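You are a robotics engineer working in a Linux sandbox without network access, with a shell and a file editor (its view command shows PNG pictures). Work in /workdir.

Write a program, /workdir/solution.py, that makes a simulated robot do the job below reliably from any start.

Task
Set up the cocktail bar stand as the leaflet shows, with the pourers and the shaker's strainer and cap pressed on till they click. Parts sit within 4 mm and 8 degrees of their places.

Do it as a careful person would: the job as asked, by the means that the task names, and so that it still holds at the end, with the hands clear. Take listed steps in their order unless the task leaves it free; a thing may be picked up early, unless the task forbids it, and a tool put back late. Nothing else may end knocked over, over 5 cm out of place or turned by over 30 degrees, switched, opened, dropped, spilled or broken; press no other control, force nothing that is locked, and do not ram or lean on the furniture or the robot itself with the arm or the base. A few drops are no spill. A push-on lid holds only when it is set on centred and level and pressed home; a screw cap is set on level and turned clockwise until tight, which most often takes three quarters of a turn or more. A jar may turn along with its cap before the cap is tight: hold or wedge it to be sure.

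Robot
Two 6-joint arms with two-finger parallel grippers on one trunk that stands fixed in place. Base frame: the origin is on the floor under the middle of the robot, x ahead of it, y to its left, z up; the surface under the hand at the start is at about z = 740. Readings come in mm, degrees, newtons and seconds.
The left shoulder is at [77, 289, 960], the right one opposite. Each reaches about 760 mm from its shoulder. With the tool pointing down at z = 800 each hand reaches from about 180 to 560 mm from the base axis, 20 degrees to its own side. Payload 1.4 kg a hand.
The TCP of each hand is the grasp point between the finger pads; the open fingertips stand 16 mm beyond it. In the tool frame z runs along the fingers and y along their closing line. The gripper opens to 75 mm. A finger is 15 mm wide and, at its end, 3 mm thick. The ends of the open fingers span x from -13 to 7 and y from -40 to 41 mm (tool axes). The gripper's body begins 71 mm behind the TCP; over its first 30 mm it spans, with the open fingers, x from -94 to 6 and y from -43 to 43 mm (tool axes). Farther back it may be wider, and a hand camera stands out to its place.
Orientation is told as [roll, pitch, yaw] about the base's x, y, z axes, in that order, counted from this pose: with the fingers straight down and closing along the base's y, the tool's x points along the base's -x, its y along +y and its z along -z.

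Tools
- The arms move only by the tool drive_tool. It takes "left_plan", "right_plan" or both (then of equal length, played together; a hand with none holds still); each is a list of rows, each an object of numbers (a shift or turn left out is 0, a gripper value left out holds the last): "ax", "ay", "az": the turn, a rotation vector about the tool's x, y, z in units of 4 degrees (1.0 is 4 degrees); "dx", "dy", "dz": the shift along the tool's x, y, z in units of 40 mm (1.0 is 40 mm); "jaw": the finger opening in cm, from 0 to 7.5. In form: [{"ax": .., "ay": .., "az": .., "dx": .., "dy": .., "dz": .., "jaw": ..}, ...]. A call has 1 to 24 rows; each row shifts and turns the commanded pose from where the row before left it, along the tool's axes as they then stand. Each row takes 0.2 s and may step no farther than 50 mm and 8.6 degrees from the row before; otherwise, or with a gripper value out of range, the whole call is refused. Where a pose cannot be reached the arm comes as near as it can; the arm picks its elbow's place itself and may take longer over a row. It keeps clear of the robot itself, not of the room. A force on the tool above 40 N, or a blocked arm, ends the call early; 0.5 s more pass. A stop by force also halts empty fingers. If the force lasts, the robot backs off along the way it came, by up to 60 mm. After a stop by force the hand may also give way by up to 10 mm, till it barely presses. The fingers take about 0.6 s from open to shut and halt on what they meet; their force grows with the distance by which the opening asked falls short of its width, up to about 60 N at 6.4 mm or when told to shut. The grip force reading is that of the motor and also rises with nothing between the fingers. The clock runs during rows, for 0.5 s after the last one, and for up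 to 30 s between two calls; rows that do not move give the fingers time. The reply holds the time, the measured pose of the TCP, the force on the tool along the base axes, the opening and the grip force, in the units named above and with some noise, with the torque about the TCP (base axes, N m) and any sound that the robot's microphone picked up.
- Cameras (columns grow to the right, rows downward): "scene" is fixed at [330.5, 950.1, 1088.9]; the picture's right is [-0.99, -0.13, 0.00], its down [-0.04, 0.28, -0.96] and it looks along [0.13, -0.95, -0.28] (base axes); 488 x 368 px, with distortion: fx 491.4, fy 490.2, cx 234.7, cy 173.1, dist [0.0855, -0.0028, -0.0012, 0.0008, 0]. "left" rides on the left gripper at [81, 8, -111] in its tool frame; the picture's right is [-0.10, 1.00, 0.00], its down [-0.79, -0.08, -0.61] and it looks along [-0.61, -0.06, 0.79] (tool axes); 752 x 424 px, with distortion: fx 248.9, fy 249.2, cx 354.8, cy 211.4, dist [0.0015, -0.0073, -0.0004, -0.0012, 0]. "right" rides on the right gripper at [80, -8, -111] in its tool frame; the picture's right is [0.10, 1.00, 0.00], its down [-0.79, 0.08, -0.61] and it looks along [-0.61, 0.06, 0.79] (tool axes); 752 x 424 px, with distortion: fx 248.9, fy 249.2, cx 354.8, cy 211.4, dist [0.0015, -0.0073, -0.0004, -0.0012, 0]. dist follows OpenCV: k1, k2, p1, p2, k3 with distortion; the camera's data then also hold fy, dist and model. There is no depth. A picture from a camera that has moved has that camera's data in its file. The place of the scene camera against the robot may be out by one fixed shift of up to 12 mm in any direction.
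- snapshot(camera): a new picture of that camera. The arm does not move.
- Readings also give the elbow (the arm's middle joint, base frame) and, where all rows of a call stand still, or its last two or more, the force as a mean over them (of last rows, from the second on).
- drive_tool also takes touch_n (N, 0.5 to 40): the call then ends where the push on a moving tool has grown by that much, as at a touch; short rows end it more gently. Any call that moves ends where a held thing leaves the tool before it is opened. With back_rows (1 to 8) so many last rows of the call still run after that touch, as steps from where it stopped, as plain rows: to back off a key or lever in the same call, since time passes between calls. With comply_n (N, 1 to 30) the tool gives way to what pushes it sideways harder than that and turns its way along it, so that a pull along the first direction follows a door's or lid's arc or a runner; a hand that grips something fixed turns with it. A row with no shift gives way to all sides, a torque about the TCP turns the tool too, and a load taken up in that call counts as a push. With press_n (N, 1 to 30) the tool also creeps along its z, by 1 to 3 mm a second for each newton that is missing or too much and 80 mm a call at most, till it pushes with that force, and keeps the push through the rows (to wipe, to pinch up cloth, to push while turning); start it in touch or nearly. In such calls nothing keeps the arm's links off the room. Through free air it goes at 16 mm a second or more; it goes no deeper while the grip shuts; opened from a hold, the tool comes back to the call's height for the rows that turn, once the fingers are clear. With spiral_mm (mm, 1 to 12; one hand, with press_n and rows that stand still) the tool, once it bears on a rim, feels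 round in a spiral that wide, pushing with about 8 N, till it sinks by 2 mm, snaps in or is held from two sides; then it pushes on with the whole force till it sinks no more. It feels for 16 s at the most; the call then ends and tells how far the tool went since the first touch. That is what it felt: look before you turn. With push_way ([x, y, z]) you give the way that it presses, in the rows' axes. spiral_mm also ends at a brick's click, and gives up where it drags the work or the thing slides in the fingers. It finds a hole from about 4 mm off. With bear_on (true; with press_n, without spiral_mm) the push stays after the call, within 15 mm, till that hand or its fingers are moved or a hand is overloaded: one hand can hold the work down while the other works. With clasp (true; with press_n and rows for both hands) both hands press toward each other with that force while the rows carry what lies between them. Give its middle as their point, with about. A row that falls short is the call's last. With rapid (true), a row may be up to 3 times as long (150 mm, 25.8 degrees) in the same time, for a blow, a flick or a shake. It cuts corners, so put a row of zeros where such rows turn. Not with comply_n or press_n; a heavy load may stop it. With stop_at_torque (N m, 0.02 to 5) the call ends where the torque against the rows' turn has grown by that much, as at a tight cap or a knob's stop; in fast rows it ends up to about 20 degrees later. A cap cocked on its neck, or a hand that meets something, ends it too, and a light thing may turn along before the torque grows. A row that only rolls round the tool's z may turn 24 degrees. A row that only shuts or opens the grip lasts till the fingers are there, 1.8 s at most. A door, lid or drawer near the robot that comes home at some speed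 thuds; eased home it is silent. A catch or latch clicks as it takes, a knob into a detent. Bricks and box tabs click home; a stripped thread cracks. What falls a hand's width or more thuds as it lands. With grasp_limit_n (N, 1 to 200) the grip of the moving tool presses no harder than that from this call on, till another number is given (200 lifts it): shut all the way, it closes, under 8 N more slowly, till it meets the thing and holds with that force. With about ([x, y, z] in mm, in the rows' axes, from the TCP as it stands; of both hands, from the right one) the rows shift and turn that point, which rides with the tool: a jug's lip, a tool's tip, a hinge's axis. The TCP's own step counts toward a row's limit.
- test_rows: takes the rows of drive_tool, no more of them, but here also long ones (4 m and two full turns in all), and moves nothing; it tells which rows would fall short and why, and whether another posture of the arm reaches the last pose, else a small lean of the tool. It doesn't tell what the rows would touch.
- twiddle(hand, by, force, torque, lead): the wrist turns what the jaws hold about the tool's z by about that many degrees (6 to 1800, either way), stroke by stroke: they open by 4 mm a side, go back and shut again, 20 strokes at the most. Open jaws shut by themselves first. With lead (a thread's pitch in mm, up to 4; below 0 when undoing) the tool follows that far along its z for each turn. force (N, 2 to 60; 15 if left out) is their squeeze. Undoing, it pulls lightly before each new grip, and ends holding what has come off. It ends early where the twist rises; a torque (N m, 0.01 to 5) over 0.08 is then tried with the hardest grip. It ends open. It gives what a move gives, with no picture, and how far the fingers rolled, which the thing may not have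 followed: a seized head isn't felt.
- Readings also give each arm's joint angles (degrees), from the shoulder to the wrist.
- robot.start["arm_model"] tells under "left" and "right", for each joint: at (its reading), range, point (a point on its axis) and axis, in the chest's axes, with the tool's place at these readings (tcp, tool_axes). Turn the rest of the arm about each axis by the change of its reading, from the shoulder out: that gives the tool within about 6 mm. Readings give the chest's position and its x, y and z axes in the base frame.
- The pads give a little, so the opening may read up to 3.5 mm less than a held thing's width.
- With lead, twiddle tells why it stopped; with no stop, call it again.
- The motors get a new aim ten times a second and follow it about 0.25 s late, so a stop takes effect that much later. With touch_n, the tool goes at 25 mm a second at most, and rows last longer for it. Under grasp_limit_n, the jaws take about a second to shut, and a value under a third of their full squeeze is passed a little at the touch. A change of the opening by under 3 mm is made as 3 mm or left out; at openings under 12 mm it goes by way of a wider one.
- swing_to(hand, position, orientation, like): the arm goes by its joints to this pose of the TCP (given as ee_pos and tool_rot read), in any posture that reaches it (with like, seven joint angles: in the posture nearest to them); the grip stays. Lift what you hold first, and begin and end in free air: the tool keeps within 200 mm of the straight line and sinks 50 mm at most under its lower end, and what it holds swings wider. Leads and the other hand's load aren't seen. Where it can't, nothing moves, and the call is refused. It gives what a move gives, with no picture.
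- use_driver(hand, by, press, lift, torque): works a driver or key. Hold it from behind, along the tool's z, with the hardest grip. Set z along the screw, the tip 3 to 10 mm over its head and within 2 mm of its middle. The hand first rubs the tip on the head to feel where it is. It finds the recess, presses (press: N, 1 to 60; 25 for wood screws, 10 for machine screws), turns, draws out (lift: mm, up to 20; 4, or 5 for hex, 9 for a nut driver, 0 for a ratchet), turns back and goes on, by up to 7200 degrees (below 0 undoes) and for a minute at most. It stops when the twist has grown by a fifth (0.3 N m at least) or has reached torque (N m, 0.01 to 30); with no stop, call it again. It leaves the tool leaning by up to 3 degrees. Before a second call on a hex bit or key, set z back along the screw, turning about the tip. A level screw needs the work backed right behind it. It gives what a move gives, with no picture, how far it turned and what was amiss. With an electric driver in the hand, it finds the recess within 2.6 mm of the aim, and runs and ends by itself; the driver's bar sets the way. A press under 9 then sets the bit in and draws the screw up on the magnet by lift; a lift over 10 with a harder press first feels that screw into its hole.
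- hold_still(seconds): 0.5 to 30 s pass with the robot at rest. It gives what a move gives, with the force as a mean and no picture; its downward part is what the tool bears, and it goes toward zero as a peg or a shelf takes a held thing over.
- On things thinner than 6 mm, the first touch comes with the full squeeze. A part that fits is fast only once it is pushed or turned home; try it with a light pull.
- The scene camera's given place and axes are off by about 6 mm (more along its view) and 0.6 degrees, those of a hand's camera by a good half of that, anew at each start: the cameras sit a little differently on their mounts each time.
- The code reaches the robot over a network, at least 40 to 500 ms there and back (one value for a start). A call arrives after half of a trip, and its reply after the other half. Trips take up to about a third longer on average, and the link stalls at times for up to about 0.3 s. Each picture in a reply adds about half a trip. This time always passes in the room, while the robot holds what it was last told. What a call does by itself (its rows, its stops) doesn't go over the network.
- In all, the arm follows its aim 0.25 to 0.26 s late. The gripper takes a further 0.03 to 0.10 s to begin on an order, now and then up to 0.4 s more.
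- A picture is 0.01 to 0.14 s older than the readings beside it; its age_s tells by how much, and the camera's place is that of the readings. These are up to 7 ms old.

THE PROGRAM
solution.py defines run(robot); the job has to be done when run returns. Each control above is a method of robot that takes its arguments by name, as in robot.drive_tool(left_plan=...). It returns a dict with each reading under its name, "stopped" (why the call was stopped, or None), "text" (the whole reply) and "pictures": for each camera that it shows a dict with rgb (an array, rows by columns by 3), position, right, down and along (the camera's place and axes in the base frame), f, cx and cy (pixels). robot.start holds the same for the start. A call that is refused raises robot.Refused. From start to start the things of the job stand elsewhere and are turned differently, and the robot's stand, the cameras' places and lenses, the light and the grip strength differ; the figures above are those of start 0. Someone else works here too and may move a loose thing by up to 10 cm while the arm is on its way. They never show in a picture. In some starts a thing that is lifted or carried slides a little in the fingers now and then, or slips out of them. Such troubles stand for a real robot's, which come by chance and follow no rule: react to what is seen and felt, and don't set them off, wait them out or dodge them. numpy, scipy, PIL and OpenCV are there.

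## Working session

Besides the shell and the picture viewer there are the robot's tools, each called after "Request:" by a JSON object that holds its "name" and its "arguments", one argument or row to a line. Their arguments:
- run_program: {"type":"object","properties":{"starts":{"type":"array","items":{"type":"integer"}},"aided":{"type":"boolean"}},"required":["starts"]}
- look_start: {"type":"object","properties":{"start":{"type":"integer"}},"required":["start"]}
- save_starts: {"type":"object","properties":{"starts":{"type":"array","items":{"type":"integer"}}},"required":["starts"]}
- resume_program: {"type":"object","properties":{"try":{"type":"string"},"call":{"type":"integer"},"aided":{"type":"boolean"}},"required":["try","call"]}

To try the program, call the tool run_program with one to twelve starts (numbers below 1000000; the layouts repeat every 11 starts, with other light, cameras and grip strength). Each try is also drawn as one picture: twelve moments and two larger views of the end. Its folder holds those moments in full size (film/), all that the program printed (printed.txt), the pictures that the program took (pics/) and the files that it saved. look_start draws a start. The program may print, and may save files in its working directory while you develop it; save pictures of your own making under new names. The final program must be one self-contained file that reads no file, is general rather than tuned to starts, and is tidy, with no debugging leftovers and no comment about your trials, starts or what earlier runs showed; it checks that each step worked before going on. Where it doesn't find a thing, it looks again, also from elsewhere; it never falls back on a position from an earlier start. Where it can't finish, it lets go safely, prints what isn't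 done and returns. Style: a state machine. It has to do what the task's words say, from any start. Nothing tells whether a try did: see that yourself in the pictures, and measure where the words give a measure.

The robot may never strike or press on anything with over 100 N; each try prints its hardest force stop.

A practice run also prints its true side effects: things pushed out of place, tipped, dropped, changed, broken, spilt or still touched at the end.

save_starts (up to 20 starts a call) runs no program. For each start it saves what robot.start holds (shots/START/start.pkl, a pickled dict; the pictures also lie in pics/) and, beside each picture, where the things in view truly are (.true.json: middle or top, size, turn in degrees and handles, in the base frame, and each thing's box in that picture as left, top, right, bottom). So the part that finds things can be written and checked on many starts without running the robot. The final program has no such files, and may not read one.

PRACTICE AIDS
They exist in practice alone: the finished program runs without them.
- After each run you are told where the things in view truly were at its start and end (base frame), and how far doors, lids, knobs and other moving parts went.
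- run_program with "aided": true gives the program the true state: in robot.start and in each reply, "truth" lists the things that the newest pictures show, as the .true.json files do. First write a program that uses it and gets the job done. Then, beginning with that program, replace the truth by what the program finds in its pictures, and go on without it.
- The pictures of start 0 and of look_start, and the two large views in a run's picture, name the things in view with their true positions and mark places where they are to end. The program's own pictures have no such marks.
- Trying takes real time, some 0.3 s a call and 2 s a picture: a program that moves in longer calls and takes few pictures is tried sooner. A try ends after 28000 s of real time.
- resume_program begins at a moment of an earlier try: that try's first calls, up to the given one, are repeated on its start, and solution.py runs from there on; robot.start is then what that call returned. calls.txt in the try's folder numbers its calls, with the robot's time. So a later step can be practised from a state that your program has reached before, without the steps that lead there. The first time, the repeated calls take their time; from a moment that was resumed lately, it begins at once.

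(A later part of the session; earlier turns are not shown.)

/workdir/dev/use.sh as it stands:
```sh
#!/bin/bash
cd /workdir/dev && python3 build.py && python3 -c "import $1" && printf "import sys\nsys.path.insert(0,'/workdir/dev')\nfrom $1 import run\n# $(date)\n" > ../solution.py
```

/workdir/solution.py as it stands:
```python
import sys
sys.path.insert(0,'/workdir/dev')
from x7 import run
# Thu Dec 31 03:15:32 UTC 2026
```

```bash
cd /workdir/dev && ./use.sh x7 && cat ../solution.py && cat x7.py && cat harness.py && cat lg.sh && cat st.py
```

```text
import sys
sys.path.insert(0,'/workdir/dev')
from x7 import run
# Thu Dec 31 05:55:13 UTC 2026
from harness import *
import harness
ONLY=None
def run(robot,only=None,res=None,cap=2200):
    R=proxy(robot);job=Job(R);state=job.survey
    if res: job,state=resume(R,*res)
    if only:
        for k in STEPS: job.setbacks[k]=0 if any(k.startswith(o) for o in only) else job.PATIENCE
    t0=time.process_time()
    while state and R.n<cap:
        if state.__name__ in('plan','search','recover','finish'): mark(R,job,state)
        else: print(f'[{R.n} {R.clock:.0f}s] {state.__name__}')
        try: state=state()
        except (Trouble,robot.Refused) as e:
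            print('TROUBLE',end=' ');state=job.note(e)
        except Exception as e:
            print('CRASH',traceback.format_exc()[-900:]);state=job.note(e)
    import resource;print('cpu',round(time.process_time()-t0),'mem',resource.getrusage(0).ru_maxrss//1000)
    harness.summary(R,job)
import sys,os,pickle,time,traceback
sys.path.insert(0,'/workdir/dev')
from sol import *
import sol
np.set_printoptions(precision=1,suppress=True,linewidth=170)
class Proxy:
    def __init__(s,robot): s._r=robot;s.n=0;s.start=robot.start;s.Refused=robot.Refused;s.log=[];s.truth={};s.clock=0;s.note(robot.start)
    def note(s,r):
        s.clock=r.get('clock',s.clock);s.last_truth=r.get('truth') or getattr(s,'last_truth',None)
        if r.get('truth'): s.log.append((s.n,s.clock,[(t['name'],t['centre'],t['tilt'],t['yaw']) for t in r['truth']]))
    def __getattr__(s,k):
        if k.startswith('_'): raise AttributeError(k)
        f=getattr(s._r,k)
        def call(**kw):
            s.n+=1;r=f(**kw);s.note(r)
            if k!='snapshot':
                ex={a:b for a,b in r.items() if b and type(s._r).__name__!='Fake' and not any(w in a for w in ('ee_pos','tool_rot','contact_force','wrist_torque','width','joint angles','elbow','chest','truth','text','stops so far','pictures','clock','allow','gripper_force','mean'))}
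                if ex: print('   ! call',s.n,k,ex)
            return r
        return call
class Pk(pickle.Pickler):
    def persistent_id(s,o):
        if isinstance(o,Proxy): return 'robot'
        if isinstance(o,Kind): return 'K'+o.name
        if isinstance(o,Shape): return next(('S'+k.name for k in KINDS.values() if k.shape is o),None)
def dump(o,name):
    with open(name,'wb') as f: Pk(f).dump(o)
def undump(name,robot=None):
    u=pickle.Unpickler(open(name,'rb'));u.persistent_load=lambda i: robot if i=='robot' else KINDS[i[1:]] if i[0]=='K' else KINDS[i[1:]].shape
    return u.load()
def checkpoint(R,o,tag):
    dump((R.n,o),f'cp_{tag}.pkl');print(f'CHECKPOINT {tag} call {R.n} clock {R.clock}')
def restore(R,run,tag):
    R.n,o=undump(f'/workdir/runs/{run}/cp_{tag}.pkl',R);return o
def keep(view,tag,**extra):
    v=copy.copy(view);v.cache={};v.truth=truth.R.last_truth;v.call=truth.R.n;v.__dict__.update(extra);os.makedirs('views',exist_ok=True);keep.n+=1
    dump(v,f'views/{keep.n:03d}_{tag}.pkl')
keep.n=0
def tkind(n): return n.split()[0] if 'bottle' in n else n.split()[-1]
def truth_of(R,kind,near=None):
    L=[t for t in R.last_truth or [] if tkind(t['name'])==kind]
    if near is not None: L=sorted(L,key=lambda t:norm(np.array(t['centre'])-near))[:1]
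    return [(t['centre'],'tilt',t['tilt'],'yaw',t['yaw'],t['foot_top_z']) for t in L]

def ang(R): return np.degrees(turn_of(R))
def perr(arm,tcp,axes,point=np.zeros(3)):
    p,A=arm.pose;return (p+A@point-tcp-axes@point).round(1),ang(A@axes.T).round(1)
def truth(kind,body):
    L=[t for t in truth.R.last_truth or [] if tkind(t['name'])==kind.name]
    if not L: return ''
    t=min(L,key=lambda t:norm(np.array(t['centre'])-body.middle));return f"T{(np.array(t['centre'])-body.middle).round().astype(int).tolist()} z{t['foot_top_z']} tilt{t['tilt']} yaw{t['yaw']}"
def say(*a): print(*a)
for _k in ('ang','perr','truth','say','keep'): setattr(sol,_k,globals()[_k])
class Pk(Pk):
    def persistent_id(s,o):
        if isinstance(o,Step): return 'T'+o.name
        if isinstance(o,Shape) and not any(k.shape is o for k in KINDS.values()): return None
        return super().persistent_id(o)
def undump(name,robot=None):
    u=pickle.Unpickler(open(name,'rb'));u.persistent_load=lambda i: robot if i=='robot' else KINDS[i[1:]] if i[0]=='K' else STEPS[i[1:]] if i[0]=='T' else KINDS[i[1:]].shape
    return u.load()
def proxy(robot): truth.R=Proxy(robot);return truth.R
def resume(R,run,n):
    R.n,(job,state)=undump(f'/workdir/runs/{run}/cps/{n}.pkl',R);return job,getattr(job,state)
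def mark(R,job,state):
    os.makedirs('cps',exist_ok=True);dump((R.n,(job,state.__name__)),f'cps/{R.n}.pkl');print(f'[{R.n} {R.clock:.0f}s] {state.__name__}')

def summary(R,job):
    pickle.dump(R.log,open('truthlog.pkl','wb'))
    print('setbacks',{k:v for k,v in job.setbacks.items() if v},'calls',R.n,'clock',R.clock)
    print('.'*2400)
import contextlib
@contextlib.contextmanager
def quiet():
    a,b=sol.say,sol.keep;n=[0]
    def k(*x,**y):
        n[0]+=1
        if n[0]<=3: b(*x,**y)
    sol.say,sol.keep=(lambda *x:0),k
    try: yield
    finally: sol.say,sol.keep=a,b
sol.quiet=quiet
_confirm=sol.confirm
def confirm(*a):
    with quiet(): return _confirm(*a)
sol.confirm=confirm
#!/bin/bash
sed -n "$2p" /workdir/runs/$1/printed.txt | sed -E 's/ +/ /g; s/\[ /[/g; s/ \]/]/g; s/-0\.([] ])/0\1/g; s/([0-9])\.([] ])/\1\2/g; s/\.0([], ])/\1/g' | grep -v -E "${4:-^ stand |^ label view|^ in hand}" | awk '/^\[[0-9]+ [0-9]+s\]/{printf "\n%s %s:", substr($1,2), $3; next}{printf "%s |", $0}' | grep -v -E "^[0-9]+ (choose|release|recover):$" | cut -c1-${3:-330}
import sys,re,glob,collections
A=collections.defaultdict(list)
for f in sorted(x for r in sys.argv[1:] for x in glob.glob(f'/workdir/runs/{r}*/printed.txt')):
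    name=None;n=0
    for l in open(f):
        m=re.match(r'([a-z]+(?: pourer| \d)?) cost',l)
        if m:
            if n: A[name].append(f'{n}x')
            name=m[1].split()[-1] if 'pourer' in m[1] else 'bottle' if m[1] in('red','green','orange') else m[1].split()[0];n=0
        if re.match(r'\[.*\] (insert|peck)',l): n+=1
        if re.match(r'\[.*\] (release|press)',l) and n: A[name].append(str(n));n=0
for k,v in A.items(): print(k,' '.join(v))
```

Request:
{"name": "run_program", "arguments": {
  "starts": [2,4,5,6,7,10],
  "aided": true
}}

```text
start 2: the program ran to its end; ended at 2261 s after 1109 calls; force stops 0; side effects: none; picture: runs/038_start2/film.png
truly, at the start (base frame, mm): orange bitters bottle middle [666.0, 161.0, 787.0], turned -50.0 degrees; green bitters bottle middle [360.0, 241.0, 787.0], turned 96.0 degrees; red bitters bottle middle [492.0, 320.0, 787.0], turned -82.0 degrees; olive pick middle [518.0, -436.0, 789.0], turned -93.0 degrees; olive pick middle [515.0, -480.0, 789.0], turned -93.0 degrees; olive pick middle [580.0, -287.0, 789.0], turned -93.0 degrees; olive pick middle [575.0, -332.0, 789.0], turned -93.0 degrees; steel stirrer middle [575.0, -394.0, 819.0], turned -93.0 degrees; wooden muddler middle [570.0, -461.0, 815.0], turned -93.0 degrees; olive jar middle [287.0, 53.0, 774.0], turned 136.0 degrees; steel jigger middle [614.0, 237.0, 765.0], turned 87.0 degrees; shaker tin middle [717.0, -386.0, 790.0], turned 153.0 degrees; brass pourer middle [344.0, -106.0, 750.0], turned 7.0 degrees; brass pourer middle [608.0, -44.0, 750.0], turned -24.0 degrees; brass pourer middle [460.0, -450.0, 750.0], turned -95.0 degrees; shaker strainer middle [288.0, -212.0, 762.0], turned 37.0 degrees
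truly, at the end (base frame, mm): orange bitters bottle middle [534.0, 73.0, 803.0], turned -91.0 degrees; green bitters bottle middle [533.0, 9.0, 803.0], turned -90.0 degrees; red bitters bottle middle [534.0, -55.0, 803.0], turned -90.0 degrees; olive pick middle [458.0, 88.0, 791.0], turned -52.0 degrees; olive pick middle [456.0, 54.0, 791.0], turned -73.0 degrees; olive pick middle [459.0, 20.0, 791.0], turned -72.0 degrees; olive pick middle [460.0, -14.0, 791.0], turned -72.0 degrees; steel stirrer middle [462.0, -125.0, 819.0], turned -72.0 degrees; wooden muddler middle [537.0, -109.0, 819.0], turned -76.0 degrees; olive jar middle [460.0, -74.0, 792.0], turned 77.0 degrees; steel jigger middle [457.0, -176.0, 785.0], turned 68.0 degrees; shaker tin middle [533.0, -169.0, 808.0], turned 152.0 degrees; brass pourer middle [533.0, 9.0, 861.0], turned -144.0 degrees; brass pourer middle [534.0, 73.0, 861.0], turned 176.0 degrees; brass pourer middle [534.0, -55.0, 861.0], turned -160.0 degrees; shaker strainer middle [533.0, -169.0, 871.0], turned -23.0 degrees
s set up.
cpu 304 mem 638
setbacks {'orange pourer': 1, 'green pourer': 2} calls 1109 clock 2260.4
..............................................................................................................................................................................................................................................................................................................................................................................................................................................................................................................................................................................................................................................................................................................................................................................................................................................................................................................................................................................................................................................................................................................................................................................................................................................................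..................................................................................................................................................................................................................................................................................................................................................................................................................................................................................................................................................................................................................................................................................................................................................................................................................................................................................................................................................................................................................................................................................................................................................................................................................................

start 4: the program ran to its end; ended at 2021 s after 1134 calls; force stops 0; side effects: none; picture: runs/038_start4/film.png
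truly, at the start (base frame, mm): orange bitters bottle middle [427.0, 520.0, 787.0], turned -104.0 degrees; green bitters bottle middle [507.0, 527.0, 787.0], turned 113.0 degrees; red bitters bottle middle [405.0, 371.0, 787.0], turned 85.0 degrees; olive pick middle [462.0, -247.0, 789.0], turned -93.0 degrees; olive pick middle [460.0, -291.0, 789.0], turned -93.0 degrees; olive pick middle [523.0, -98.0, 789.0], turned -93.0 degrees; olive pick middle [519.0, -143.0, 789.0], turned -93.0 degrees; steel stirrer middle [519.0, -205.0, 819.0], turned -93.0 degrees; wooden muddler middle [514.0, -272.0, 815.0], turned -93.0 degrees; olive jar middle [325.0, 481.0, 774.0], turned -80.0 degrees; steel jigger middle [536.0, 354.0, 765.0], turned 171.0 degrees; shaker tin middle [204.0, -236.0, 790.0], turned 161.0 degrees; brass pourer middle [606.0, 120.0, 750.0], turned 52.0 degrees; brass pourer middle [308.0, 95.0, 750.0], turned -106.0 degrees; brass pourer middle [385.0, -39.0, 750.0], turned 66.0 degrees; shaker strainer middle [600.0, -115.0, 762.0], turned -104.0 degrees
truly, at the end (base frame, mm): orange bitters bottle middle [485.0, 272.0, 803.0], turned -87.0 degrees; green bitters bottle middle [486.0, 208.0, 803.0], turned -89.0 degrees; red bitters bottle middle [486.0, 143.0, 803.0], turned -90.0 degrees; olive pick middle [412.0, 186.0, 791.0], turned -61.0 degrees; olive pick middle [411.0, 219.0, 791.0], turned -51.0 degrees; olive pick middle [411.0, 286.0, 791.0], turned -71.0 degrees; olive pick middle [412.0, 253.0, 791.0], turned -51.0 degrees; steel stirrer middle [408.0, 71.0, 820.0], turned -82.0 degrees; wooden muddler middle [488.0, 90.0, 819.0], turned -101.0 degrees; olive jar middle [411.0, 126.0, 792.0], turned -130.0 degrees; steel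 jigger middle [408.0, 24.0, 785.0], turned 152.0 degrees; shaker tin middle [484.0, 31.0, 808.0], turned 83.0 degrees; brass pourer middle [486.0, 208.0, 861.0], turned 102.0 degrees; brass pourer middle [485.0, 272.0, 861.0], turned 149.0 degrees; brass pourer middle [486.0, 143.0, 861.0], turned 70.0 degrees; shaker strainer middle [484.0, 31.0, 871.0], turned -75.0 degrees
1s] report
The stand is set up.
cpu 245 mem 670
setbacks {'red pourer': 2} calls 1134 clock 2020.9
.................................................................................................................................................................................................................................................................................................................................................................................................................................................................................................................................................................................................................................................................................................................................................................................................................................................................................................................................................................................................................................................................................................................................................................................................................................................................................................................................................................................................................................................................................................................................................................................................................................................................................................................................................................................................................................................................................................................................................................................................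...............................................................................................................................................................................................................................................................................................................................................................................................................................................................................................

start 5: the program ran to its end; ended at 89 s after 78 calls; force stops 0; side effects: none; picture: runs/038_start5/film.png
truly, at the start (base frame, mm): orange bitters bottle middle [570.0, 417.0, 787.0], turned 128.0 degrees; green bitters bottle middle [617.0, 310.0, 787.0], turned -66.0 degrees; red bitters bottle middle [245.0, 432.0, 787.0], turned -77.0 degrees; olive pick middle [540.0, -225.0, 789.0], turned -88.0 degrees; olive pick middle [541.0, -269.0, 789.0], turned -88.0 degrees; olive pick middle [590.0, -71.0, 789.0], turned -88.0 degrees; olive pick middle [589.0, -117.0, 789.0], turned -88.0 degrees; steel stirrer middle [594.0, -179.0, 819.0], turned -88.0 degrees; wooden muddler middle [594.0, -246.0, 815.0], turned -88.0 degrees; olive jar middle [352.0, 392.0, 774.0], turned -126.0 degrees; steel jigger middle [341.0, 123.0, 765.0], turned 110.0 degrees; shaker tin middle [336.0, 29.0, 790.0], turned -84.0 degrees; brass pourer middle [452.0, -334.0, 750.0], turned -156.0 degrees; brass pourer middle [496.0, -228.0, 750.0], turned 179.0 degrees; brass pourer middle [501.0, -54.0, 750.0], turned 48.0 degrees; shaker strainer middle [378.0, -61.0, 762.0], turned -4.0 degrees
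truly, at the end (base frame, mm): orange bitters bottle middle [570.0, 417.0, 787.0], turned 128.0 degrees; green bitters bottle middle [617.0, 310.0, 787.0], turned -66.0 degrees; red bitters bottle middle [245.0, 432.0, 787.0], turned -77.0 degrees; olive pick middle [540.0, -225.0, 789.0], turned -88.0 degrees; olive pick middle [541.0, -269.0, 789.0], turned -88.0 degrees; steel stirrer middle [594.0, -179.0, 819.0], turned -88.0 degrees; wooden muddler middle [594.0, -246.0, 815.0], turned -88.0 degrees; olive jar middle [352.0, 392.0, 774.0], turned -126.0 degrees; steel jigger middle [341.0, 123.0, 765.0], turned 110.0 degrees; shaker tin middle [336.0, 29.0, 790.0], turned -84.0 degrees; brass pourer middle [452.0, -334.0, 750.0], turned -156.0 degrees; brass pourer middle [496.0, -228.0, 750.0], turned 179.0 degrees; shaker strainer middle [378.0, -61.0, 762.0], turned -4.0 degrees; shaker cap middle [291.0, -242.0, 752.0], turned -51.0 degrees
rer, muddler, pick 1, pick 2, pick 3, pick 4
cpu 4 mem 177
setbacks {None: 16} calls 78 clock 88.8
...................................................................................................................................................................................................................................................................................................................................................................................................................................................................................................................................................................................................................................................................................................................................................................................................................................................................................................................................................................................................................................................................................................................................................................................................................................................................................................................................................................................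.............................................................................................................................................................................................................................................................................................................................................................................................................................................................................................................................................................................................................................................................................................................................................................................................................................................................................................................................................................................................................................................................................................................

start 6: the program ran to its end; ended at 2753 s after 1523 calls; force stops 0; side effects: none; picture: runs/038_start6/film.png
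truly, at the start (base frame, mm): orange bitters bottle middle [416.0, 266.0, 787.0], turned 174.0 degrees; green bitters bottle middle [720.0, 388.0, 787.0], turned -112.0 degrees; red bitters bottle middle [473.0, 367.0, 787.0], turned 150.0 degrees; olive pick middle [528.0, -338.0, 789.0], turned -81.0 degrees; olive pick middle [535.0, -381.0, 789.0], turned -81.0 degrees; olive pick middle [558.0, -179.0, 789.0], turned -81.0 degrees; olive pick middle [562.0, -225.0, 789.0], turned -81.0 degrees; steel stirrer middle [576.0, -285.0, 819.0], turned -81.0 degrees; wooden muddler middle [584.0, -352.0, 815.0], turned -81.0 degrees; olive jar middle [429.0, 548.0, 774.0], turned 95.0 degrees; steel jigger middle [580.0, 309.0, 765.0], turned 160.0 degrees; shaker tin middle [290.0, -429.0, 790.0], turned 140.0 degrees; brass pourer middle [631.0, -46.0, 750.0], turned -174.0 degrees; brass pourer middle [663.0, -291.0, 750.0], turned 13.0 degrees; brass pourer middle [344.0, -313.0, 750.0], turned 140.0 degrees; shaker strainer middle [417.0, -173.0, 762.0], turned -179.0 degrees
truly, at the end (base frame, mm): orange bitters bottle middle [536.0, 172.0, 803.0], turned -90.0 degrees; green bitters bottle middle [535.0, 108.0, 803.0], turned -88.0 degrees; red bitters bottle middle [535.0, 44.0, 803.0], turned -89.0 degrees; olive pick middle [461.0, 120.0, 791.0], turned -37.0 degrees; olive pick middle [458.0, 85.0, 791.0], turned -30.0 degrees; olive pick middle [461.0, 154.0, 791.0], turned -52.0 degrees; olive pick middle [461.0, 188.0, 791.0], turned -60.0 degrees; steel stirrer middle [463.0, -27.0, 819.0], turned -70.0 degrees; wooden muddler middle [538.0, -10.0, 819.0], turned -89.0 degrees; olive jar middle [461.0, 27.0, 792.0], turned 76.0 degrees;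 steel jigger middle [458.0, -75.0, 785.0], turned 150.0 degrees; shaker tin middle [534.0, -69.0, 808.0], turned -162.0 degrees; brass pourer middle [535.0, 108.0, 861.0], turned 94.0 degrees; brass pourer middle [535.0, 44.0, 861.0], turned -168.0 degrees; brass pourer middle [536.0, 172.0, 861.0], turned 176.0 degrees; shaker strainer middle [534.0, -69.0, 871.0], turned 154.0 degrees
rt
The stand is set up.
cpu 287 mem 591
setbacks {'strainer': 2, 'cap': 4} calls 1523 clock 2752.6
......................................................................................................................................................................................................................................................................................................................................................................................................................................................................................................................................................................................................................................................................................................................................................................................................................................................................................................................................................................................................................................................................................................................................................................................................................................................................................................................................................................................................................................................................................................................................................................................................................................................................................................................................................................................................................................................................................................................................................................................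..........................................................................................................................................................................................................................................................................................................................................................................................................................................................................................................

start 7: the program ran to its end; ended at 4434 s after 2095 calls; force stops 0; side effects: none; picture: runs/038_start7/film.png
truly, at the start (base frame, mm): orange bitters bottle middle [357.0, -38.0, 787.0], turned 77.0 degrees; green bitters bottle middle [454.0, 409.0, 787.0], turned -166.0 degrees; red bitters bottle middle [493.0, 290.0, 787.0], turned 93.0 degrees; olive pick middle [579.0, -303.0, 789.0], turned -95.0 degrees; olive pick middle [575.0, -347.0, 789.0], turned -95.0 degrees; olive pick middle [646.0, -156.0, 789.0], turned -95.0 degrees; olive pick middle [639.0, -201.0, 789.0], turned -95.0 degrees; steel stirrer middle [638.0, -264.0, 819.0], turned -95.0 degrees; wooden muddler middle [630.0, -330.0, 815.0], turned -95.0 degrees; olive jar middle [300.0, 66.0, 774.0], turned -106.0 degrees; steel jigger middle [316.0, 365.0, 765.0], turned -80.0 degrees; shaker tin middle [638.0, 0.0, 790.0], turned -155.0 degrees; brass pourer middle [380.0, -357.0, 750.0], turned -73.0 degrees; brass pourer middle [657.0, -378.0, 750.0], turned 39.0 degrees; brass pourer middle [463.0, -415.0, 750.0], turned 110.0 degrees; shaker strainer middle [366.0, -191.0, 762.0], turned 172.0 degrees
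truly, at the end (base frame, mm): orange bitters bottle middle [537.0, 172.0, 803.0], turned -88.0 degrees; green bitters bottle middle [536.0, 108.0, 803.0], turned -92.0 degrees; red bitters bottle middle [536.0, 44.0, 803.0], turned -90.0 degrees; olive pick middle [458.0, 150.0, 791.0], turned -51.0 degrees; olive pick middle [462.0, 188.0, 791.0], turned -59.0 degrees; olive pick middle [459.0, 84.0, 791.0], turned -109.0 degrees; olive pick middle [462.0, 118.0, 791.0], turned -76.0 degrees; steel stirrer middle [448.0, -17.0, 777.0], turned -130.0 degrees; wooden muddler middle [539.0, -10.0, 819.0], turned -106.0 degrees; olive jar middle [462.0, 27.0, 792.0], turned -36.0 degrees; steel jigger middle [459.0, -75.0, 785.0], turned -138.0 degrees; shaker tin middle [535.0, -70.0, 808.0], turned 166.0 degrees; brass pourer middle [537.0, 172.0, 861.0], turned -147.0 degrees; brass pourer middle [536.0, 44.0, 861.0], turned 8.0 degrees; brass pourer middle [536.0, 108.0, 861.0], turned 119.0 degrees; shaker strainer middle [535.0, -70.0, 871.0], turned 157.0 degrees
 stand is set up.
cpu 319 mem 610
setbacks {'red pourer': 5, 'stirrer': 4} calls 2095 clock 4434.1
...........................................................................................................................................................................................................................................................................................................................................................................................................................................................................................................................................................................................................................................................................................................................................................................................................................................................................................................................................................................................................................................................................................................................................................................................................................................................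.....................................................................................................................................................................................................................................................................................................................................................................................................................................................................................................................................................................................................................................................................................................................................................................................................................................................................................................................................................................................................................................................................................................................................................................................................................................

start 10: the program ran to its end; ended at 3094 s after 1675 calls; force stops 0; side effects: none; picture: runs/038_start10/film.png
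truly, at the start (base frame, mm): orange bitters bottle middle [367.0, 387.0, 787.0], turned -39.0 degrees; green bitters bottle middle [438.0, 485.0, 787.0], turned -44.0 degrees; red bitters bottle middle [378.0, 200.0, 787.0], turned 178.0 degrees; olive pick middle [562.0, -281.0, 789.0], turned -94.0 degrees; olive pick middle [559.0, -325.0, 789.0], turned -94.0 degrees; olive pick middle [626.0, -133.0, 789.0], turned -94.0 degrees; olive pick middle [620.0, -178.0, 789.0], turned -94.0 degrees; steel stirrer middle [620.0, -240.0, 819.0], turned -94.0 degrees; wooden muddler middle [613.0, -307.0, 815.0], turned -94.0 degrees; olive jar middle [533.0, 385.0, 774.0], turned -87.0 degrees; steel jigger middle [612.0, 431.0, 765.0], turned -168.0 degrees; shaker tin middle [409.0, -2.0, 790.0], turned 15.0 degrees; brass pourer middle [408.0, 54.0, 750.0], turned -3.0 degrees; brass pourer middle [702.0, -257.0, 750.0], turned 174.0 degrees; shaker strainer middle [381.0, -124.0, 762.0], turned -33.0 degrees; shaker cap middle [488.0, -348.0, 752.0], turned 14.0 degrees
truly, at the end (base frame, mm): orange bitters bottle middle [585.0, 222.0, 803.0], turned -89.0 degrees; green bitters bottle middle [585.0, 158.0, 803.0], turned -92.0 degrees; red bitters bottle middle [585.0, 94.0, 803.0], turned -87.0 degrees; olive pick middle [508.0, 204.0, 791.0], turned -53.0 degrees; olive pick middle [508.0, 235.0, 791.0], turned -33.0 degrees; olive pick middle [511.0, 134.0, 791.0], turned -35.0 degrees; olive pick middle [511.0, 170.0, 791.0], turned -74.0 degrees; steel stirrer middle [513.0, 26.0, 819.0], turned -80.0 degrees; wooden muddler middle [587.0, 41.0, 819.0], turned -40.0 degrees; olive jar middle [511.0, 77.0, 792.0], turned -96.0 degrees; steel jigger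 middle [507.0, -26.0, 785.0], turned 163.0 degrees; shaker tin middle [583.0, -19.0, 808.0], turned 5.0 degrees; brass pourer middle [585.0, 222.0, 861.0], turned -50.0 degrees; brass pourer middle [585.0, 158.0, 861.0], turned 126.0 degrees; brass pourer middle [585.0, 94.0, 861.0], turned -132.0 degrees; shaker strainer middle [583.0, -19.0, 871.0], turned -56.0 degrees
': 1, 'red pourer': 1, 'strainer': 1, 'cap': 2, 'muddler': 2, 'pick 4': 5} calls 1675 clock 3094.0
.....................................................................................................................................................................................................................................................................................................................................................................................................................................................................................................................................................................................................................................................................................................................................................................................................................................................................................................................................................................................................................................................................................................................................................................................................................................................................................................................................................................................................................................................................................................................................................................................................................................................................................................................................................................................................................................................................................................................................................................................................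...........................................................................................................................................................................................................................................................................................................................................................................................................................................................................................
```

```bash
cd /workdir/dev; python3 st.py 038; for s in 2 4 5 6 7 10; do echo == $s; grep -n -E "TROUBLE|CRASH|follow|moved|doubt|askew" ../runs/038_start$s/printed.txt | cut -c1-200 | head -24; done
```

```text
bottle 1 2 1 1 1 1 1 3 1 1 1 1 1 1 1
pourer 1 1 1 2 1 1 1 1 1 1 1 1 1 1 1
tin 1 1 1 1 1
strainer 2 1 1 14 1 1
cap 1 1 2 2 1
jigger 3 1 5 2 2
jar 1 1 1 1 1
stirrer 1 1 1 2 24 3
muddler 14 3 2 1 1 2
pick 1 2 3 1 2x 1 2 1 2 1 1 2 2 2 3 3 3 1 3 7 1 3
== 2
195:    follow stand False 0.31 0.3 [-3.1 -1.6  0. ] 1.3
225:TROUBLE orange pourer: there is no room to work the part in
236:    follow stand False 0.35 0.1 [78.4 92.5  0. ] -20.6
242:    follow stand False 0.29 0.16 [-18.1  72.6   0. ] -13.7
282:TROUBLE green pourer: the part is not where it was
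286:TROUBLE green pourer: the part is lost
314:    follow stand False 0.3 0.13 [ -5.6 117.1   0. ] 3.3
358:    follow stand False 0.36 0.34 [-3.9  1.2  0. ] -0.2
458:    follow stand False 0.27 0.27 [-4.7 -1.3  0. ] 0.1
463:    follow stand False 0.29 0.3 [-2.8  2.3  0. ] 0.5
469:    follow stand False 0.28 0.29 [-2.8  2.5  0. ] 0.5
491:    follow stand False 0.29 0.31 [-3.6  0.4  0. ] -0.0
497:    follow stand False 0.29 0.27 [-3.3  3.2  0. ] 0.1
543:    follow stand False 0.26 0.26 [-3.2  2.1  0. ] 0.9
549:    follow stand False 0.28 0.26 [-1.8  0.4  0. ] 0.9
556:    follow stand False 0.28 0.27 [-2.8  1.7  0. ] 0.9
595:    follow stand False 0.26 0.29 [-2.4 -0.4  0. ] 1.4
605:    follow stand False 0.27 0.28 [-1.6 -1.4  0. ] 0.5
631:    follow stand False 0.29 0.29 [-2.8  1.1  0. ] 0.3
689:    follow stand False 0.28 0.27 [-2.8  1.   0. ] 0.0
700:    follow stand False 0.27 0.18 [1.3 2.3 0. ] 2.6
706:    follow stand False 0.28 0.27 [-2.2  1.   0. ] 0.7
749:    follow stand False 0.31 0.31 [-3.  -1.6  0. ] -0.1
771:    follow stand False 0.26 0.27 [-1.7 -0.8  0. ] 0.2
== 4
346:TROUBLE red pourer: the part is not where it was
350:TROUBLE red pourer: the part is lost
378:    follow stand False 0.29 0.13 [-6.4 86.2  0. ] 13.4
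565:    follow stand False 0.3 0.3 [-1.3  0.   0. ] 0.1
570:    follow stand False 0.28 0.29 [-0.6 -0.4  0. ] 0.3
577:    follow stand False 0.28 0.28 [-0.9  1.   0. ] 0.2
582:    follow stand False 0.28 0.29 [-1.4 -0.9  0. ] 0.2
593:    follow stand False 0.28 0.28 [-1.1 -0.7  0. ] 0.2
600:    follow stand False 0.29 0.28 [-1.5  0.3  0. ] -0.5
607:    follow stand False 0.3 0.3 [-1.2  1.3  0. ] 0.1
612:    follow stand False 0.28 0.28 [-1.  -0.1  0. ] 0.3
618:    follow stand False 0.27 0.27 [-1.   0.3  0. ] 0.2
640:    follow stand False 0.28 0.28 [-1.2  0.8  0. ] 0.1
645:    follow stand False 0.27 0.27 [-1.1  0.4  0. ] 0.1
651:    follow stand False 0.28 0.28 [-1.5  1.   0. ] 0.2
702:    follow stand False 0.26 0.09 [64.  94.9  0. ] 17.9
707:    follow stand False 0.24 0.11 [80.4 81.3  0. ] 1.0
713:    follow stand False 0.24 0.11 [80.7 83.1  0. ] 2.8
736:    follow stand False 0.29 0.29 [-1.8 -0.9  0. ] -0.1
745:    follow stand False 0.28 0.28 [-2.   0.5  0. ] 0.2
767:    follow stand False 0.29 0.29 [-0.7  1.2  0. ] 0.0
770:    follow stand False 0.28 0.28 [-0.6  0.3  0. ] 0.1
773:    follow stand False 0.29 0.3 [-0.7  0.4  0. ] 0.2
776:    follow stand False 0.28 0.28 [-0.7  1.5  0. ] 0.2
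== 5
3:TROUBLE the stand: it found no way there; nothing moved
5:TROUBLE the stand: it found no way there; nothing moved
7:TROUBLE the stand: it found no way there; nothing moved
9:TROUBLE the stand: it found no way there; nothing moved
11:TROUBLE the stand: it found no way there; nothing moved
13:TROUBLE the stand: it found no way there; nothing moved
15:TROUBLE the stand: it found no way there; nothing moved
17:TROUBLE the stand: it found no way there; nothing moved
19:TROUBLE the stand: it found no way there; nothing moved
21:TROUBLE the stand: it found no way there; nothing moved
23:TROUBLE the stand: it found no way there; nothing moved
25:TROUBLE the stand: it found no way there; nothing moved
27:TROUBLE the stand: it found no way there; nothing moved
29:TROUBLE the stand: it found no way there; nothing moved
31:TROUBLE the stand: it found no way there; nothing moved
33:TROUBLE the stand: it found no way there; nothing moved
== 6
343:    follow stand False 0.26 0.15 [ 36.7 110.7   0. ] -9.0
535:TROUBLE strainer: the part does not go in
563:    follow stand False 0.29 0.29 [-1.3  0.9  0. ] 0.9
613:TROUBLE strainer: the part does not go in
683:TROUBLE cap: the part is not where it was
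687:TROUBLE cap: the part is lost
711:TROUBLE cap: there is no room to work the part in
751:TROUBLE cap: stopped in row 3 (right hand): the arm was blocked (hand on something outside); the commanded pose is now the measured one
775:    follow stand False 0.28 0.27 [-0.5  2.7  0. ] 1.4
782:    follow stand False 0.26 0.25 [-1.   3.7  0. ] 0.4
787:    follow stand False 0.24 0.26 [-0.7  1.2  0. ] -0.1
793:    follow stand False 0.25 0.23 [-0.4  0.8  0. ] 0.1
825:    follow stand False 0.3 0.29 [-0.7  2.4  0. ] 0.1
890:    follow stand False 0.29 0.1 [111.2  17.5   0. ] -15.2
895:    follow stand False 0.24 0.1 [35.3  7.4  0. ] 13.1
901:    follow stand False 0.24 0.11 [37.5  5.9  0. ] 14.7
1028:    follow stand False 0.3 0.26 [-2.1  0.6  0. ] -1.0
1047:    follow stand False 0.29 0.24 [-2.2  1.3  0. ] -1.1
1058:    follow stand False 0.28 0.26 [-2.   0.4  0. ] -1.2
1061:    follow stand False 0.29 0.29 [-1.5  1.6  0. ] -0.2
1089:    follow stand False 0.28 0.28 [-1.2  1.7  0. ] -0.4
1094:    follow stand False 0.29 0.28 [-0.9  0.5  0. ] -0.2
1102:    follow stand False 0.3 0.3 [-0.5  1.1  0. ] 0.0
1172:    follow stand False 0.29 0.29 [-0.6  1.3  0. ] 0.1
== 7
140:    follow stand False 0.29 0.3 [-1.  -2.4  0. ] -0.1
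146:    follow stand False 0.28 0.3 [-0.4 -2.1  0. ] -0.2
186:    follow stand False 0.3 0.14 [  9.  119.4   0. ] -19.2
319:TROUBLE red pourer: stopped in row 5 (right hand): the held thing left the tool; the commanded pose is now the measured one
331:TROUBLE red pourer: the part is not where it was
335:TROUBLE red pourer: the part is lost
397:    follow stand False 0.34 0.34 [-0.2  0.4  0. ] 0.0
407:TROUBLE red pourer: the fingers did not close on the part
410:    follow stand False 0.35 0.34 [1.6 1.1 0. ] 0.2
420:TROUBLE red pourer: the fingers did not close on the part
423:    follow stand False 0.37 0.37 [1.2 0.4 0. ] 0.4
469:    follow stand False 0.27 0.26 [2.1 0.9 0. ] -0.0
543:    follow stand False 0.29 0.22 [1.7 1.9 0. ] 1.0
549:    follow stand False 0.28 0.27 [ 0.4 -0.6  0. ] -0.2
556:    follow stand False 0.28 0.26 [1.  0.4 0. ] -0.1
801:TROUBLE stirrer: the part does not go in
951:    follow stand False 0.3 0.29 [ 0.8 -1.3  0. ] -0.8
955:TROUBLE stirrer: the part does not go in
970:TROUBLE stirrer: the part is not where it was
974:TROUBLE stirrer: the part is lost
996:    follow stand False 0.3 0.11 [ 86.5 -63.8   0. ] 0.6
1023:    follow stand False 0.3 0.09 [  69.6 -101.1    0. ] -15.2
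1054:    follow stand False 0.28 0.08 [98.2 24.8  0. ] -2.6
1061:    follow stand False 0.25 0.09 [34.  -0.5  0. ] 16.8
== 10
160:    follow stand False 0.37 0.38 [-2.2 -1.1  0. ] 0.3
225:    follow stand False 0.39 0.39 [-1. -1.  0.] 0.2
235:TROUBLE orange pourer: the fingers did not close on the part
238:    follow stand False 0.36 0.36 [-1.6 -1.7  0. ] 0.2
271:CRASH Traceback (most recent call last):
333:    follow stand False 0.36 0.37 [-0.9 -0.2  0. ] 0.9
417:    follow stand False 0.29 0.23 [ 4.5 -2.1  0. ] 2.8
441:TROUBLE red pourer: stopped in row 3 (left hand): the arm was blocked; the commanded pose is now the measured one
558:TROUBLE strainer: stopped in row 3 (right hand): the arm was blocked; the commanded pose is now the measured one
570:TROUBLE cap: the part is not where it was
574:TROUBLE cap: the part is lost
598:    follow stand False 0.29 0.29 [-3.2  0.2  0. ] -0.0
647:    follow stand False 0.25 0.26 [-1.4  0.6  0. ] 0.3
652:    follow stand False 0.25 0.28 [ 1.5 -0.   0. ] 1.2
659:    follow stand False 0.28 0.27 [-0.9  2.1  0. ] 1.2
664:    follow stand False 0.25 0.27 [-0.3  0.4  0. ] 0.3
671:    follow stand False 0.3 0.29 [-1.   2.9  0. ] 0.2
676:    follow stand False 0.26 0.25 [0.5 0.3 0. ] 0.1
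682:    follow stand False 0.26 0.27 [-1.1 -0.8  0. ] -0.1
708:    follow stand False 0.29 0.3 [-0.5 -0.1  0. ] 0.0
714:    follow stand False 0.28 0.28 [-0.8  0.1  0. ] -0.0
751:    follow stand False 0.33 0.32 [-1.1  0.5  0. ] -0.0
774:    follow stand False 0.3 0.28 [-1.   3.2  0. ] 0.7
787:    follow stand False 0.28 0.12 [37.9 42.8  0. ] 6.1
```

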